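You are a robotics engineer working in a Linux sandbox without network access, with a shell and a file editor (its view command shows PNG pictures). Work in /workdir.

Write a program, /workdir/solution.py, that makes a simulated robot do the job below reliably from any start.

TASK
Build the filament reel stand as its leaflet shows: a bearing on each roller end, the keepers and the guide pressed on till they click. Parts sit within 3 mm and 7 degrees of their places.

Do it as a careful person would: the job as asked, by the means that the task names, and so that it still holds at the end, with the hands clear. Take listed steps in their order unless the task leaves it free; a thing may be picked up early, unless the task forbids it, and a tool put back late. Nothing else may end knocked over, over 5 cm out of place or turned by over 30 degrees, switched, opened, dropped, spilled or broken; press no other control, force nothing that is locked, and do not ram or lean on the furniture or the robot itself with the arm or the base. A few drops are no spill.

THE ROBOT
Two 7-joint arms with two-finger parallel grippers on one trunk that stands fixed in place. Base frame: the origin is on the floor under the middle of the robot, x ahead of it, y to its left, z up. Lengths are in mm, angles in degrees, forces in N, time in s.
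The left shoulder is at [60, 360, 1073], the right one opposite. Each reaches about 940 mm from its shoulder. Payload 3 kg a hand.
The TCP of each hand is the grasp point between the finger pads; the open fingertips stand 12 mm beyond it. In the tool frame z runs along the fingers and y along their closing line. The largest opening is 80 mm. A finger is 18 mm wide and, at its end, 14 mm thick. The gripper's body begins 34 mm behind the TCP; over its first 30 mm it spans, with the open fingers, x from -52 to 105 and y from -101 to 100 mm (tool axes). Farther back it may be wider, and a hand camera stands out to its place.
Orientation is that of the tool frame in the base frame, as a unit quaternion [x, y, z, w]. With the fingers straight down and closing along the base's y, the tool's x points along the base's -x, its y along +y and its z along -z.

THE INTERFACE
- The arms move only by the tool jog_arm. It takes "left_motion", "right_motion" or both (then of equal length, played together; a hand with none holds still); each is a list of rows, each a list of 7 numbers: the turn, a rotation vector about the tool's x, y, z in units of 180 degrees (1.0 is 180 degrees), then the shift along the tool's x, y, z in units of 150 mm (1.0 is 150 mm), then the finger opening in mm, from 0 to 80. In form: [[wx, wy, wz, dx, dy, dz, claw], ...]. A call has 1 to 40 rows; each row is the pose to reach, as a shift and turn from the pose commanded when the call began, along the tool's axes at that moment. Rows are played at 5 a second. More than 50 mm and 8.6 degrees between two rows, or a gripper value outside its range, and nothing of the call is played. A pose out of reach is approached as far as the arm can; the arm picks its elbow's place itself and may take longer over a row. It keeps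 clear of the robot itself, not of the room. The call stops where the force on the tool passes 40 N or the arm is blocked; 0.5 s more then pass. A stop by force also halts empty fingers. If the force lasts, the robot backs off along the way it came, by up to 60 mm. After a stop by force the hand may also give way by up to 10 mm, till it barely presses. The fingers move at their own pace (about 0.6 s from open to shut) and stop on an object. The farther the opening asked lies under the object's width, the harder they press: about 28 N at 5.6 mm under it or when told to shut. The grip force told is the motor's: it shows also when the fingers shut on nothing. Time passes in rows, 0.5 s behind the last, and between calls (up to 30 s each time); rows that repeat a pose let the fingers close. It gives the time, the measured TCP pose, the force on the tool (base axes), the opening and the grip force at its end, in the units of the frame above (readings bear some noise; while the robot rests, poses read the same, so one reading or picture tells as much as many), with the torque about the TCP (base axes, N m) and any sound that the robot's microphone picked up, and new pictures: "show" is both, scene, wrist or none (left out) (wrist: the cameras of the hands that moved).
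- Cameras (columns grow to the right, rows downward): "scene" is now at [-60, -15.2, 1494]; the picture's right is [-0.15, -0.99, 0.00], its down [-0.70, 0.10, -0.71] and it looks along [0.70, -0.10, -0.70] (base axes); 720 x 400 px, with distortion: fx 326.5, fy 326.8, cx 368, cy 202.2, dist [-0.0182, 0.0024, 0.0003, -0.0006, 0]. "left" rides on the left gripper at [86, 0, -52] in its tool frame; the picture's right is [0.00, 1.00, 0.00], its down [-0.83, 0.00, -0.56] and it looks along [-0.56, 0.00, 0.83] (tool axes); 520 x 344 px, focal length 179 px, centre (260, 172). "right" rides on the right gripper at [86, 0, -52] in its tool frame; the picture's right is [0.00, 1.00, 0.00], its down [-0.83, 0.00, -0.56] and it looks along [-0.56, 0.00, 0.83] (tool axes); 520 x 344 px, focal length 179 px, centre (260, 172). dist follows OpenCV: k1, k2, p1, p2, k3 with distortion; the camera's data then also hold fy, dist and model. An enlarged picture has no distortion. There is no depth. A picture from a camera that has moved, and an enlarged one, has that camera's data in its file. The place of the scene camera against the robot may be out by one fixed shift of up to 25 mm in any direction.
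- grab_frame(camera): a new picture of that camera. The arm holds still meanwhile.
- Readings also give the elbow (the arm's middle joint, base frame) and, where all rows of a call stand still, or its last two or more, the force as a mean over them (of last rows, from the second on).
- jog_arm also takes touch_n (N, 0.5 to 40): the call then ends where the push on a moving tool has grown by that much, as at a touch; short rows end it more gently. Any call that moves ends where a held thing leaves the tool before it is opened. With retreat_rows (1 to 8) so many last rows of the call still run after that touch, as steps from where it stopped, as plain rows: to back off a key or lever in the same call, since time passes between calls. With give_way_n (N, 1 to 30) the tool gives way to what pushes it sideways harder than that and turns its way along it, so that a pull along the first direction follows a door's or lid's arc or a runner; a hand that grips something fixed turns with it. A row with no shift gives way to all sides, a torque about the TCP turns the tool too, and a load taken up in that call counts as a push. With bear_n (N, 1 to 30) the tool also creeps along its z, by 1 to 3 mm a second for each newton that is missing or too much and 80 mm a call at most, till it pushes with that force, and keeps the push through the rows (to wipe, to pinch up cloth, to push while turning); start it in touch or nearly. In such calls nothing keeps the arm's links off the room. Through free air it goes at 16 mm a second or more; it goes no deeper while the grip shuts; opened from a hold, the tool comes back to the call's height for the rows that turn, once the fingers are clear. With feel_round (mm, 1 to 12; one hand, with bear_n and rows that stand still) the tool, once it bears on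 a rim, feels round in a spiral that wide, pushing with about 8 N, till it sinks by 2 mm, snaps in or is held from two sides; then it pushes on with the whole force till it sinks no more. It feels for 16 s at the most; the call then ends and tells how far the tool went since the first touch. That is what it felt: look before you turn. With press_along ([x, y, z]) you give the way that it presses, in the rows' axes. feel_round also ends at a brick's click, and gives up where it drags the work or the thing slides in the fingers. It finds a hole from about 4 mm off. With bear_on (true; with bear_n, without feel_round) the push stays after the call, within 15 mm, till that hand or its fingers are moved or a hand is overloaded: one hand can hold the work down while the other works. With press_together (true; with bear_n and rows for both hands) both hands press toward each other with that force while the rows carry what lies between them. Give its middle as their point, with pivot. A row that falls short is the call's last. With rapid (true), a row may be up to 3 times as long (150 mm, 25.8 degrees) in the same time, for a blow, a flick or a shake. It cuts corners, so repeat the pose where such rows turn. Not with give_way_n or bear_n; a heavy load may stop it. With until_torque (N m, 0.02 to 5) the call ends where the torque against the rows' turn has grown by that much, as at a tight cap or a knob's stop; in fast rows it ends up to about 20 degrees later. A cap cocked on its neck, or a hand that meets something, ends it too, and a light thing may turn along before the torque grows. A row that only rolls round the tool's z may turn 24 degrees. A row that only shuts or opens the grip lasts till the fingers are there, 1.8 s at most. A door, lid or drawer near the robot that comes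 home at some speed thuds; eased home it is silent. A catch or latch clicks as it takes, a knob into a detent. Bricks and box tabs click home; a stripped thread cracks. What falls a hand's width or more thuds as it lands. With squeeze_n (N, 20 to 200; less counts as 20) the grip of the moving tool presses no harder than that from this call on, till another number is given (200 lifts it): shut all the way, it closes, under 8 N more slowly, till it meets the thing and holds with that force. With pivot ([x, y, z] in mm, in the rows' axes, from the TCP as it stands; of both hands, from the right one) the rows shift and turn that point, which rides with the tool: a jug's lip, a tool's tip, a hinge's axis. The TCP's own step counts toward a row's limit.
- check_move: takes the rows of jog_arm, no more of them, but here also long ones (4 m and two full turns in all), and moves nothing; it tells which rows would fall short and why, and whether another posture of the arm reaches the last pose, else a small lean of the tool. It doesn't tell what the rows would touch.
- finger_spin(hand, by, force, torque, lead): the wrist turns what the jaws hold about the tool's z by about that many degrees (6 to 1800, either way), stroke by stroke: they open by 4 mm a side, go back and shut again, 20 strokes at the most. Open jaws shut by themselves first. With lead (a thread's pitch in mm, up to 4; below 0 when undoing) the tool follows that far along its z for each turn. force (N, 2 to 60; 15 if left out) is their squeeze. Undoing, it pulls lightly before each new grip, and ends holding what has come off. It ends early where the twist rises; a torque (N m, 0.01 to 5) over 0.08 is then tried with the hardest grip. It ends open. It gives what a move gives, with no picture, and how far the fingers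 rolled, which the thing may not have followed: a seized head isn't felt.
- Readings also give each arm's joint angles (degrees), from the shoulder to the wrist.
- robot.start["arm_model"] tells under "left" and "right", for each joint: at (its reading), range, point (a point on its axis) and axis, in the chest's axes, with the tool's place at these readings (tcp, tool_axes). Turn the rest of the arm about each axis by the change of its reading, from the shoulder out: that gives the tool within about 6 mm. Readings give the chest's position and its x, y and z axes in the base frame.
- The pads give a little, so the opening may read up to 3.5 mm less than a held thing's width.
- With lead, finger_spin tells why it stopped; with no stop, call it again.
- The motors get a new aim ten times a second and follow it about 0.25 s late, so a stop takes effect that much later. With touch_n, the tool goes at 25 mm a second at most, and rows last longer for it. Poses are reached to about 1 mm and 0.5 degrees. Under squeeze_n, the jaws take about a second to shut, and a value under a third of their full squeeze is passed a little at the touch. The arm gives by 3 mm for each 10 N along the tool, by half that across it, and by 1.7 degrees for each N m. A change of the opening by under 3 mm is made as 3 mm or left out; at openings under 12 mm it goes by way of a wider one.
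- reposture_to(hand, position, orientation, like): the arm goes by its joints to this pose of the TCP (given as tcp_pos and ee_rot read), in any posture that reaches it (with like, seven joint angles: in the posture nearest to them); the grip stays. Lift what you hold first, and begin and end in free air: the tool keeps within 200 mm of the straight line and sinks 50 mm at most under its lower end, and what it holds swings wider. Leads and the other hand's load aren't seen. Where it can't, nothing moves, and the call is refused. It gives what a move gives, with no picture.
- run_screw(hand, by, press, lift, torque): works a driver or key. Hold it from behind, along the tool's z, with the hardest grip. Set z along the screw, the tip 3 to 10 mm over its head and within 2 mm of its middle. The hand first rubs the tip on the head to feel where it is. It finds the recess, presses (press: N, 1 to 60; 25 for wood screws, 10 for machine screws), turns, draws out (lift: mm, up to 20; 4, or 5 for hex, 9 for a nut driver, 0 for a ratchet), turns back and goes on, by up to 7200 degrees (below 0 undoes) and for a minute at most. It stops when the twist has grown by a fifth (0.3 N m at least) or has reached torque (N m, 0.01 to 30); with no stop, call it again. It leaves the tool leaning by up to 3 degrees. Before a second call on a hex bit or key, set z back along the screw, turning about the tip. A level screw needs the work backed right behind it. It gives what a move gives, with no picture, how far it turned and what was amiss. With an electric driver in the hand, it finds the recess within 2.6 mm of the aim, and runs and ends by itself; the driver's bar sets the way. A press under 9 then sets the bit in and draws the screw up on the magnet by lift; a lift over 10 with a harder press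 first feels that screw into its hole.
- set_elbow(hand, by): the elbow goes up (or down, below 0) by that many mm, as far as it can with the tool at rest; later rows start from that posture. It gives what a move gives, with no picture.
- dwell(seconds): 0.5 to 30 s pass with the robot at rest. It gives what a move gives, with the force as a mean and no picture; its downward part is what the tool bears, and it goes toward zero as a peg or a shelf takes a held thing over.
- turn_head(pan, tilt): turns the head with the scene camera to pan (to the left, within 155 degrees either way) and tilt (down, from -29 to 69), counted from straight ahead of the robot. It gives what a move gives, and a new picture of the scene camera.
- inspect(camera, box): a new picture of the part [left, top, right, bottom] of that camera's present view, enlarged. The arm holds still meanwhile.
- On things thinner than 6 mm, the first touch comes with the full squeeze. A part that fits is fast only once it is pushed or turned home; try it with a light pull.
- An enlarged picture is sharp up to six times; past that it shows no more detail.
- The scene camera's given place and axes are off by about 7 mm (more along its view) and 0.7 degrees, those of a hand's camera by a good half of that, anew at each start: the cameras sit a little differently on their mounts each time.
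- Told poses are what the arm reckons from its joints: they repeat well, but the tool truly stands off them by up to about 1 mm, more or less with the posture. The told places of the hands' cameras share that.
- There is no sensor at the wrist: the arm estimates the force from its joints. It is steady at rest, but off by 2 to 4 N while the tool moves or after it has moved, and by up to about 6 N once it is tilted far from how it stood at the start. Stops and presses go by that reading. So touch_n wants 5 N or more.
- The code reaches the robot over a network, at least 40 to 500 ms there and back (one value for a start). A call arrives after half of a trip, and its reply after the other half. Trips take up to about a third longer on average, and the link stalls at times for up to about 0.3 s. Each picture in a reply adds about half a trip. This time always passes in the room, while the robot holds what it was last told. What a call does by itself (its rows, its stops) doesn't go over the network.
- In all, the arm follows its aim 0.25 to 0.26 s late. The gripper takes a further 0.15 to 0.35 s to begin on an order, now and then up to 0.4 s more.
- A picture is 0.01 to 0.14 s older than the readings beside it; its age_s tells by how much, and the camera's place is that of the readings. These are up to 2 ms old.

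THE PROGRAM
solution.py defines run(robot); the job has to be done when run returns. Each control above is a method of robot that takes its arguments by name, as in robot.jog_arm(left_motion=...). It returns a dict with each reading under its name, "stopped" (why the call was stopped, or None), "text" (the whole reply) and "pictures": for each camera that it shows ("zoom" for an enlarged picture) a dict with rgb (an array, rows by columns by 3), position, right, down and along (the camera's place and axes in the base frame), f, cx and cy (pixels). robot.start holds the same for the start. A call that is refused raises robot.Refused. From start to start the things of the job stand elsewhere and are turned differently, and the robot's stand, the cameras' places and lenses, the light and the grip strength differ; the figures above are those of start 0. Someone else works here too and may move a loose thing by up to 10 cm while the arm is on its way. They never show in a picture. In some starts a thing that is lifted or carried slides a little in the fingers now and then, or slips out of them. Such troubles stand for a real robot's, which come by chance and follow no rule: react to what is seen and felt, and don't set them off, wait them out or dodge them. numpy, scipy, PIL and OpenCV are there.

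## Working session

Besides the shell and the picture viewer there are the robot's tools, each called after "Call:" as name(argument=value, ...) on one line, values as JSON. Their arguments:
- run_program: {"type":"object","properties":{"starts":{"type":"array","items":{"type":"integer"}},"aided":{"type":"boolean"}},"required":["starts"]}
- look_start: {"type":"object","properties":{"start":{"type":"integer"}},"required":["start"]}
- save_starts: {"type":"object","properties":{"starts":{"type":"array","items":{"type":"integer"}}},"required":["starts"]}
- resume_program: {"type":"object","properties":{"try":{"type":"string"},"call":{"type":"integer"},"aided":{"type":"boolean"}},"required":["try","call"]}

Start 0 reads:
t: 0.0
left_tcp_pos: [592.5, 199.9, 1017.0]
left_ee_rot: [0.002, 1.0, 0.001, -0.001]
left_wrist_force: [0.0, 0.0, 0.0]
left_torque: [0.0, 0.0, 0.0]
left_opening: 80.1
left_finger_force: 0.0
left_joint angles: [11.9, 4.7, 4.9, 121.0, -0.6, 54.4, 17.0]
left_elbow: [164.2, 330.9, 1380.9]
right_tcp_pos: [466.9, -293.1, 1084.4]
right_ee_rot: [0.001, 1.0, 0.0, 0.0]
right_wrist_force: [0.0, 0.0, 0.0]
right_torque: [0.0, 0.0, 0.0]
right_opening: 80.1
right_finger_force: 0.1
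right_joint angles: [4.3, -24.3, 4.7, 141.6, 2.2, 62.6, 7.6]
right_elbow: [3.9, -357.1, 1395.1]
chest position: [-0.1, 0.1, 1073.0]
chest axes: [[1.0, -0.0004, 0.0], [0.0004, 1.0, 0.0], [0.0, 0.0, 1.0]]
head pan, tilt: [-8.4, 44.7]
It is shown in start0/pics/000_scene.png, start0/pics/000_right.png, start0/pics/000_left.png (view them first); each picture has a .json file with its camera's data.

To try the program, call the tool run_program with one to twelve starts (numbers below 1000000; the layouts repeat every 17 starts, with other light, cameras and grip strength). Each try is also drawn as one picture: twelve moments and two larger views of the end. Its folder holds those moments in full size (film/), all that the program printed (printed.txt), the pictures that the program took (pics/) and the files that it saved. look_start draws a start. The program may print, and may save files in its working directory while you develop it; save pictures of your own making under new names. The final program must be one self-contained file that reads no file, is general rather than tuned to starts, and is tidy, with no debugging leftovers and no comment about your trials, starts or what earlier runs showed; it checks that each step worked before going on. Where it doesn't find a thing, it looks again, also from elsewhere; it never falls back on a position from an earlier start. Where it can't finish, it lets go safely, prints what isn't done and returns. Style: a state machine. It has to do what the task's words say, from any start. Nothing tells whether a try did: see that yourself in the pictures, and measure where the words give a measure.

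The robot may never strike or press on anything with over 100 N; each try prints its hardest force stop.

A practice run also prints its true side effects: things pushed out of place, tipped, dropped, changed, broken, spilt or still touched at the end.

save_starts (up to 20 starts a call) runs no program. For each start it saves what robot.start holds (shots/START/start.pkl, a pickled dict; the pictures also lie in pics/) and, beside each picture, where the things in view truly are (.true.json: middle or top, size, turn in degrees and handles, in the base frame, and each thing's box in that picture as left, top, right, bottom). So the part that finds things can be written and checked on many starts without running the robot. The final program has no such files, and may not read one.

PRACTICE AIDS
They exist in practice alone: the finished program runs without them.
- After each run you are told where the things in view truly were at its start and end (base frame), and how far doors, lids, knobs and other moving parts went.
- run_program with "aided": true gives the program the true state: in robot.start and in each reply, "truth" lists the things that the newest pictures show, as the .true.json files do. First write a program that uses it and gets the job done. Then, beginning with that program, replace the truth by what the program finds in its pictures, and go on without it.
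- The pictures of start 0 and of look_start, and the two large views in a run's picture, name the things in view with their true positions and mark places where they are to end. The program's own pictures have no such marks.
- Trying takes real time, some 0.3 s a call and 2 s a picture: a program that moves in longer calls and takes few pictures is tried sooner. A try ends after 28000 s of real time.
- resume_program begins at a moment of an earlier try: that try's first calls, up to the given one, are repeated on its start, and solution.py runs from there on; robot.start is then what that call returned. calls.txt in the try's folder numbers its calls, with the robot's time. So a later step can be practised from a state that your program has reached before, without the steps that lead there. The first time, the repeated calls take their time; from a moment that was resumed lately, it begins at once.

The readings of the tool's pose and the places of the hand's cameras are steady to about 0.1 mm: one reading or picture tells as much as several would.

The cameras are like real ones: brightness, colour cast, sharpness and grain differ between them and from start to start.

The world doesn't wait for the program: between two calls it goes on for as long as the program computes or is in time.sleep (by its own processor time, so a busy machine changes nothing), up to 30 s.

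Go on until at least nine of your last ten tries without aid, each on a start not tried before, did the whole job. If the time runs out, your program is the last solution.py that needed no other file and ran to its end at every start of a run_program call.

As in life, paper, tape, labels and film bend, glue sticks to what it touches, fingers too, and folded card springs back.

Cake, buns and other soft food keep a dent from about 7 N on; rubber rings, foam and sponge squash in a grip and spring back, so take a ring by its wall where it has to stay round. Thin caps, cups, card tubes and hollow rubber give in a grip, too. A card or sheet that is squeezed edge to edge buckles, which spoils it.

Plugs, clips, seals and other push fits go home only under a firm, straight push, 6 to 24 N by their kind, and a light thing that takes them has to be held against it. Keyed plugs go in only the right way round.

```bash
cd /workdir && ls -laR . | head -50 && cat start0/pics/*.json; nproc; free -g; python3 -c "import cv2, scipy, numpy; print(cv2.__version__, scipy.__version__, numpy.__version__)"
```

```text
.:
total 16
drwxr-xr-x  4 agent agent 4096 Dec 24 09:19 .
drwxr-xr-x 22 root  root  4096 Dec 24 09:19 ..
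drwxr-xr-x  2 agent agent 4096 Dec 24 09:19 pics
drwxr-xr-x  3 agent agent 4096 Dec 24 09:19 start0

./pics:
total 8
drwxr-xr-x 2 agent agent 4096 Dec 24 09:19 .
drwxr-xr-x 4 agent agent 4096 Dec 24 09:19 ..

./start0:
total 12
drwxr-xr-x 3 agent agent 4096 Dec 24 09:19 .
drwxr-xr-x 4 agent agent 4096 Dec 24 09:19 ..
drwxr-xr-x 2 agent agent 4096 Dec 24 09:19 pics

./start0/pics:
total 968
drwxr-xr-x 2 agent agent   4096 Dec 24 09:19 .
drwxr-xr-x 3 agent agent   4096 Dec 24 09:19 ..
-rw-r--r-- 1 agent agent    194 Jan  1  1970 000_left.json
-rw-r--r-- 1 agent agent 288855 Jan  1  1970 000_left.png
-rw-r--r-- 1 agent agent    195 Jan  1  1970 000_right.json
-rw-r--r-- 1 agent agent 259908 Jan  1  1970 000_right.png
-rw-r--r-- 1 agent agent    275 Jan  1  1970 000_scene.json
-rw-r--r-- 1 agent agent 416276 Jan  1  1970 000_scene.png
{"position": [505.6, 199.9, 1068.9], "right": [0.0023, 1.0, 0.0008], "down": [0.8276, -0.0023, 0.5614], "along": [0.5614, -0.0006, -0.8275], "f": 178.7, "cx": 260.0, "cy": 172.0, "age_s": 0.131}{"position": [381.0, -293.5, 1137.0], "right": [0.0007, 1.0, 0.0001], "down": [0.8271, -0.0006, 0.5621], "along": [0.5621, -0.0004, -0.8271], "f": 178.7, "cx": 260.0, "cy": 172.0, "age_s": 0.111}{"position": [-60.0, -15.2, 1494.0], "right": [-0.1458, -0.9893, 0.0], "down": [-0.6962, 0.1026, -0.7104], "along": [0.7028, -0.1036, -0.7038], "f": 326.5, "cx": 368.0, "cy": 202.2, "fy": 326.8, "dist": [-0.0182, 0.0024, 0.0003, -0.0006, 0], "model": "radial", "age_s": 0.12}2
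               total        used        free      shared  buff/cache   available
Mem:               3           0           3           0           0           3
Swap:              0           0           0
4.12.0 1.16.1 2.3.5
```

View /workdir/start0/pics/000_scene.png

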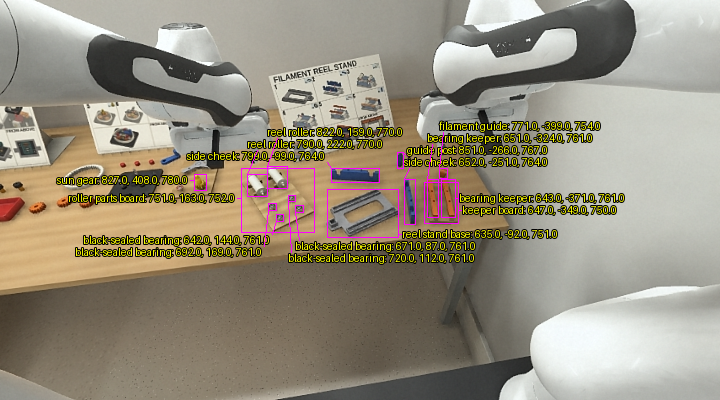

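View /workdir/start0/pics/000_right.png

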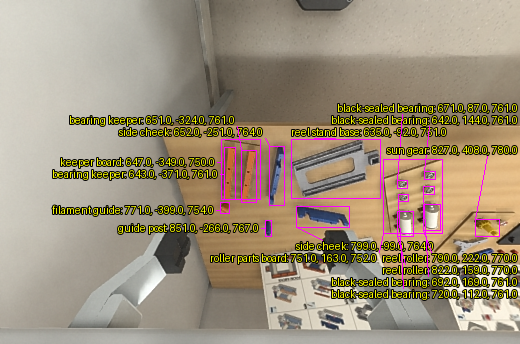

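View /workdir/start0/pics/000_left.png

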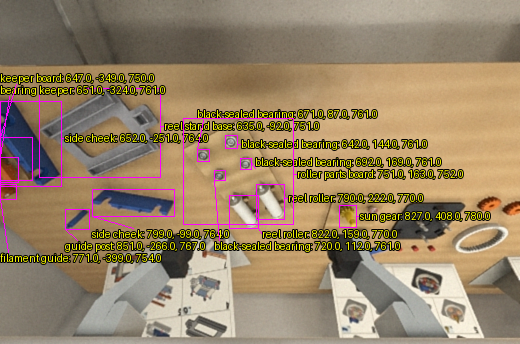

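Call:
save_starts(starts=[0,1,2,3,4,5,6,7,8,9,10,11,12,13,14,15,16])

```text
shots/0: start.pkl, pics/000_scene.true.json, pics/000_right.true.json, pics/000_left.true.json
shots/1: start.pkl, pics/000_scene.true.json, pics/000_right.true.json, pics/000_left.true.json
shots/2: start.pkl, pics/000_scene.true.json, pics/000_right.true.json, pics/000_left.true.json
shots/3: start.pkl, pics/000_scene.true.json, pics/000_right.true.json, pics/000_left.true.json
shots/4: start.pkl, pics/000_scene.true.json, pics/000_right.true.json, pics/000_left.true.json
shots/5: start.pkl, pics/000_scene.true.json, pics/000_right.true.json, pics/000_left.true.json
shots/6: start.pkl, pics/000_scene.true.json, pics/000_right.true.json, pics/000_left.true.json
shots/7: start.pkl, pics/000_scene.true.json, pics/000_right.true.json, pics/000_left.true.json
shots/8: start.pkl, pics/000_scene.true.json, pics/000_right.true.json, pics/000_left.true.json
shots/9: start.pkl, pics/000_scene.true.json, pics/000_right.true.json, pics/000_left.true.json
shots/10: start.pkl, pics/000_scene.true.json, pics/000_right.true.json, pics/000_left.true.json
shots/11: start.pkl, pics/000_scene.true.json, pics/000_right.true.json, pics/000_left.true.json
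shots/12: start.pkl, pics/000_scene.true.json, pics/000_right.true.json, pics/000_left.true.json
shots/13: start.pkl, pics/000_scene.true.json, pics/000_right.true.json, pics/000_left.true.json
shots/14: start.pkl, pics/000_scene.true.json, pics/000_right.true.json, pics/000_left.true.json
shots/15: start.pkl, pics/000_scene.true.json, pics/000_right.true.json, pics/000_left.true.json
shots/16: start.pkl, pics/000_scene.true.json, pics/000_right.true.json, pics/000_left.true.json
```

Call:
look_start(start=1)

```text
t: 0.0
left_tcp_pos: [562.3, 129.4, 1026.5]
left_ee_rot: [0.0, 1.0, 0.0, 0.0]
left_wrist_force: [0.0, 0.0, 0.0]
left_torque: [0.0, 0.0, 0.0]
left_opening: 80.1
left_finger_force: 0.0
left_joint angles: [19.2, 3.6, 5.5, 121.0, -0.4, 55.4, 25.0]
left_elbow: [153.0, 319.2, 1382.9]
right_tcp_pos: [546.9, -307.1, 1025.3]
right_ee_rot: [0.0, 1.0, 0.0, -0.001]
right_wrist_force: [0.0, 0.0, 0.0]
right_torque: [0.0, 0.0, 0.0]
right_opening: 80.1
right_finger_force: 0.1
right_joint angles: [3.0, -6.7, 3.2, 133.5, 0.5, 53.3, 5.8]
right_elbow: [105.1, -352.9, 1396.1]
chest position: [-0.1, -0.1, 1073.1]
chest axes: [[1.0, 0.0, 0.0], [0.0, 1.0, 0.0], [0.0, 0.0, 1.0]]
head pan, tilt: [-4.9, 45.0]
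pictures: runs/002_start1/pics/000_scene.png, runs/002_start1/pics/000_right.png, runs/002_start1/pics/000_left.png
```

```bash
cd /workdir && python3 -m json.tool --compact shots/0/pics/000_scene.true.json; echo; ls -R runs shots/0; python3 -c "
import pickle
d=pickle.load(open('shots/0/start.pkl','rb'))
for k,v in d.items():
    if k=='pictures':
        for c,p in v.items(): print(c,{a:(b if a!='rgb' else b.shape) for a,b in p.items()})
    else: print(k,v)
"
```

```text
{"time_s":0.0,"things":[{"name":"reel stand base","centre":[635.0,-92.0,751.0],"size":[210.0,123.0,22.0],"yaw":112.0,"tilt":0,"foot_top_z":[740.0,762.0],"box":[327,189,398,237]},{"name":"side cheek","centre":[799.0,-99.0,764.0],"size":[160.0,12.0,47.0],"yaw":-104.0,"tilt":0,"foot_top_z":[740.0,787.0],"box":[331,168,379,182]},{"name":"side cheek","centre":[652.0,-251.0,764.0],"size":[160.0,12.0,47.0],"yaw":-7.0,"tilt":0,"foot_top_z":[740.0,787.0],"box":[404,179,415,224]},{"name":"reel roller","centre":[790.0,222.0,770.0],"size":[34.0,34.0,108.0],"yaw":-63.0,"tilt":90,"foot_top_z":[750.0,790.0],"box":[247,174,267,196]},{"name":"black-sealed bearing","centre":[642.0,144.0,761.0],"size":[22.0,22.0,7.0],"yaw":-63.0,"tilt":0,"foot_top_z":[758.0,765.0],"box":[276,214,283,221]},{"name":"black-sealed bearing","centre":[671.0,87.0,761.0],"size":[22.0,22.0,7.0],"yaw":-63.0,"tilt":0,"foot_top_z":[758.0,765.0],"box":[295,205,303,212]},{"name":"reel roller","centre":[822.0,159.0,770.0],"size":[34.0,34.0,108.0],"yaw":-63.0,"tilt":90,"foot_top_z":[750.0,790.0],"box":[267,166,287,188]},{"name":"black-sealed bearing","centre":[692.0,169.0,761.0],"size":[22.0,22.0,7.0],"yaw":-63.0,"tilt":0,"foot_top_z":[758.0,765.0],"box":[268,203,276,210]},{"name":"black-sealed bearing","centre":[720.0,112.0,761.0],"size":[22.0,22.0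,7.0],"yaw":-63.0,"tilt":0,"foot_top_z":[758.0,765.0],"box":[288,195,295,201]},{"name":"guide post","centre":[851.0,-266.0,767.0],"size":[14.0,14.0,54.0],"yaw":-145.0,"tilt":0,"foot_top_z":[740.0,794.0],"box":[397,152,403,168]},{"name":"bearing keeper","centre":[651.0,-324.0,761.0],"size":[160.0,15.0,16.0],"yaw":-10.0,"tilt":0,"foot_top_z":[753.0,769.0],"box":[427,179,438,217]},{"name":"bearing keeper","centre":[643.0,-371.0,761.0],"size":[160.0,15.0,16.0],"yaw":-10.0,"tilt":0,"foot_top_z":[753.0,769.0],"box":[441,179,455,217]},{"name":"filament guide","centre":[771.0,-399.0,754.0],"size":[18.0,18.0,28.0],"yaw":51.0,"tilt":0,"foot_top_z":[740.0,768.0],"box":[439,168,447,178]},{"name":"roller parts board","centre":[751.0,163.0,752.0],"size":[136.0,260.0,24.0],"yaw":-63.0,"tilt":0,"foot_top_z":[740.0,764.0],"box":[241,168,314,232]},{"name":"keeper board","centre":[647.0,-349.0,750.0],"size":[84.0,176.0,20.0],"yaw":-100.0,"tilt":0,"foot_top_z":[740.0,760.0],"box":[424,182,458,223]},{"name":"sun gear","centre":[827.0,408.0,780.0],"size":[34.0,34.0,54.0],"yaw":-90.0,"tilt":0,"foot_top_z":[753.0,807.0],"box":[194,174,206,190]}]}

runs:
002_start1

runs/002_start1:
pics

runs/002_start1/pics:
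000_left.json
000_left.png
000_right.json
000_right.png
000_scene.json
000_scene.png

shots/0:
pics
start.pkl

shots/0/pics:
000_left.json
000_left.png
000_left.true.json
000_right.json
000_right.png
000_right.true.json
000_scene.json
000_scene.png
000_scene.true.json
stopped None
text t: 0.0
left_tcp_pos: [592.5, 199.9, 1017.0]
left_ee_rot: [0.002, 1.0, 0.001, -0.001]
left_wrist_force: [0.0, 0.0, 0.0]
left_torque: [0.0, 0.0, 0.0]
left_opening: 80.1
left_finger_force: 0.0
left_joint angles: [11.9, 4.7, 4.9, 121.0, -0.6, 54.4, 17.0]
left_elbow: [164.2, 330.9, 1380.9]
right_tcp_pos: [466.9, -293.1, 1084.4]
right_ee_rot: [0.001, 1.0, 0.0, 0.0]
right_wrist_force: [0.0, 0.0, 0.0]
right_torque: [0.0, 0.0, 0.0]
right_opening: 80.1
right_finger_force: 0.1
right_joint angles: [4.3, -24.3, 4.7, 141.6, 2.2, 62.6, 7.6]
right_elbow: [3.9, -357.1, 1395.1]
chest position: [-0.1, 0.1, 1073.0]
chest axes: [[1.0, -0.0004, 0.0], [0.0004, 1.0, 0.0], [0.0, 0.0, 1.0]]
head pan, tilt: [-8.4, 44.7]
t 0.0
left_tcp_pos [592.5, 199.9, 1017.0]
left_ee_rot [0.002, 1.0, 0.001, -0.001]
left_wrist_force [0.0, 0.0, 0.0]
left_torque [0.0, 0.0, 0.0]
left_opening 80.1
left_finger_force 0.0
left_joint angles [11.9, 4.7, 4.9, 121.0, -0.6, 54.4, 17.0]
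left_elbow [164.2, 330.9, 1380.9]
right_tcp_pos [466.9, -293.1, 1084.4]
right_ee_rot [0.001, 1.0, 0.0, 0.0]
right_wrist_force [0.0, 0.0, 0.0]
right_torque [0.0, 0.0, 0.0]
right_opening 80.1
right_finger_force 0.1
right_joint angles [4.3, -24.3, 4.7, 141.6, 2.2, 62.6, 7.6]
right_elbow [3.9, -357.1, 1395.1]
chest position [-0.1, 0.1, 1073.0]
chest axes [[1.0, -0.0004, 0.0], [0.0004, 1.0, 0.0], [0.0, 0.0, 1.0]]
head pan, tilt [-8.4, 44.7]
scene {'position': array([ -60. ,  -15.2, 1494. ]), 'right': array([-0.1458, -0.9893,  0.    ]), 'down': array([-0.6962,  0.1026, -0.7104]), 'along': array([ 0.7028, -0.1036, -0.7038]), 'f': 326.5, 'cx': 368.0, 'cy': 202.2, 'fy': 326.8, 'dist': array([-0.0182,  0.0024,  0.0003, -0.0006,  0.    ]), 'model': 'radial', 'age_s': 0.12, 'rgb': (400, 720, 3)}
right {'position': array([ 381. , -293.5, 1137. ]), 'right': array([7.e-04, 1.e+00, 1.e-04]), 'down': array([ 8.271e-01, -6.000e-04,  5.621e-01]), 'along': array([ 5.621e-01, -4.000e-04, -8.271e-01]), 'f': 178.7, 'cx': 260.0, 'cy': 172.0, 'age_s': 0.111, 'rgb': (344, 520, 3)}
left {'position': array([ 505.6,  199.9, 1068.9]), 'right': array([2.3e-03, 1.0e+00, 8.0e-04]), 'down': array([ 0.8276, -0.0023,  0.5614]), 'along': array([ 5.614e-01, -6.000e-04, -8.275e-01]), 'f': 178.7, 'cx': 260.0, 'cy': 172.0, 'age_s': 0.131, 'rgb': (344, 520, 3)}
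arm_model {'left': {'at': [11.87, 4.73, 4.93, 120.99, -0.56, 54.38, 16.98], 'range': [[-164.0, 164.0], [-99.0, 99.0], [-164.0, 164.0], [6.0, 174.0], [-164.0, 164.0], [-33.0, 179.0], [-209.0, 119.0]], 'point': [[60.0, 360.0, 0.0], [60.0, 360.0, 0.0], [85.5, 354.6, 314.9], [164.2, 330.8, 308.1], [508.5, 225.8, 151.1], [508.5, 225.8, 151.1], [592.5, 200.0, 44.0]], 'axis': [[0.0, 0.0, -1.0], [0.2058, 0.9786, 0.0], [-0.0807, 0.017, -0.9966], [0.2888, 0.9574, -0.0071], [-0.7763, 0.2385, 0.5835], [0.2943, 0.9557, 0.0009], [0.001, -0.0012, 1.0]], 'slides': [False, False, False, False, False, False, False], 'tcp': [592.4, 200.2, -56.0], 'tool_axes': [[-1.0, 0.0023, 0.001], [0.0023, 1.0, 0.0012], [-0.001, 0.0012, -1.0]]}, 'right': {'at': [4.26, -24.31, 4.68, 141.65, 2.19, 62.61, 7.57], 'range': [[-164.0, 164.0], [-99.0, 99.0], [-164.0, 164.0], [6.0, 174.0], [-164.0, 164.0], [-33.0, 179.0], [-209.0, 119.0]], 'point': [[60.0, -360.0, 0.0], [60.0, -360.0, 0.0], [-69.7, -369.7, 288.0], [4.5, -357.4, 321.8], [379.7, -304.6, 218.4], [379.7, -304.6, 218.4], [466.9, -293.0, 111.4]], 'axis': [[0.0, 0.0, 1.0], [-0.0743, 0.9972, 0.0], [-0.4105, -0.0306, 0.9113], [-0.1483, 0.9884, -0.0336], [0.8802, 0.1164, -0.46], [-0.131, 0.9914, 0.0003], [-0.0001, 0.0003, -1.0]], 'slides': [False, False, False, False, False, False, False], 'tcp': [466.9, -293.0, 11.4], 'tool_axes': [[-1.0, 0.0008, 0.0001], [0.0008, 1.0, 0.0003], [-0.0001, 0.0003, -1.0]]}}
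```

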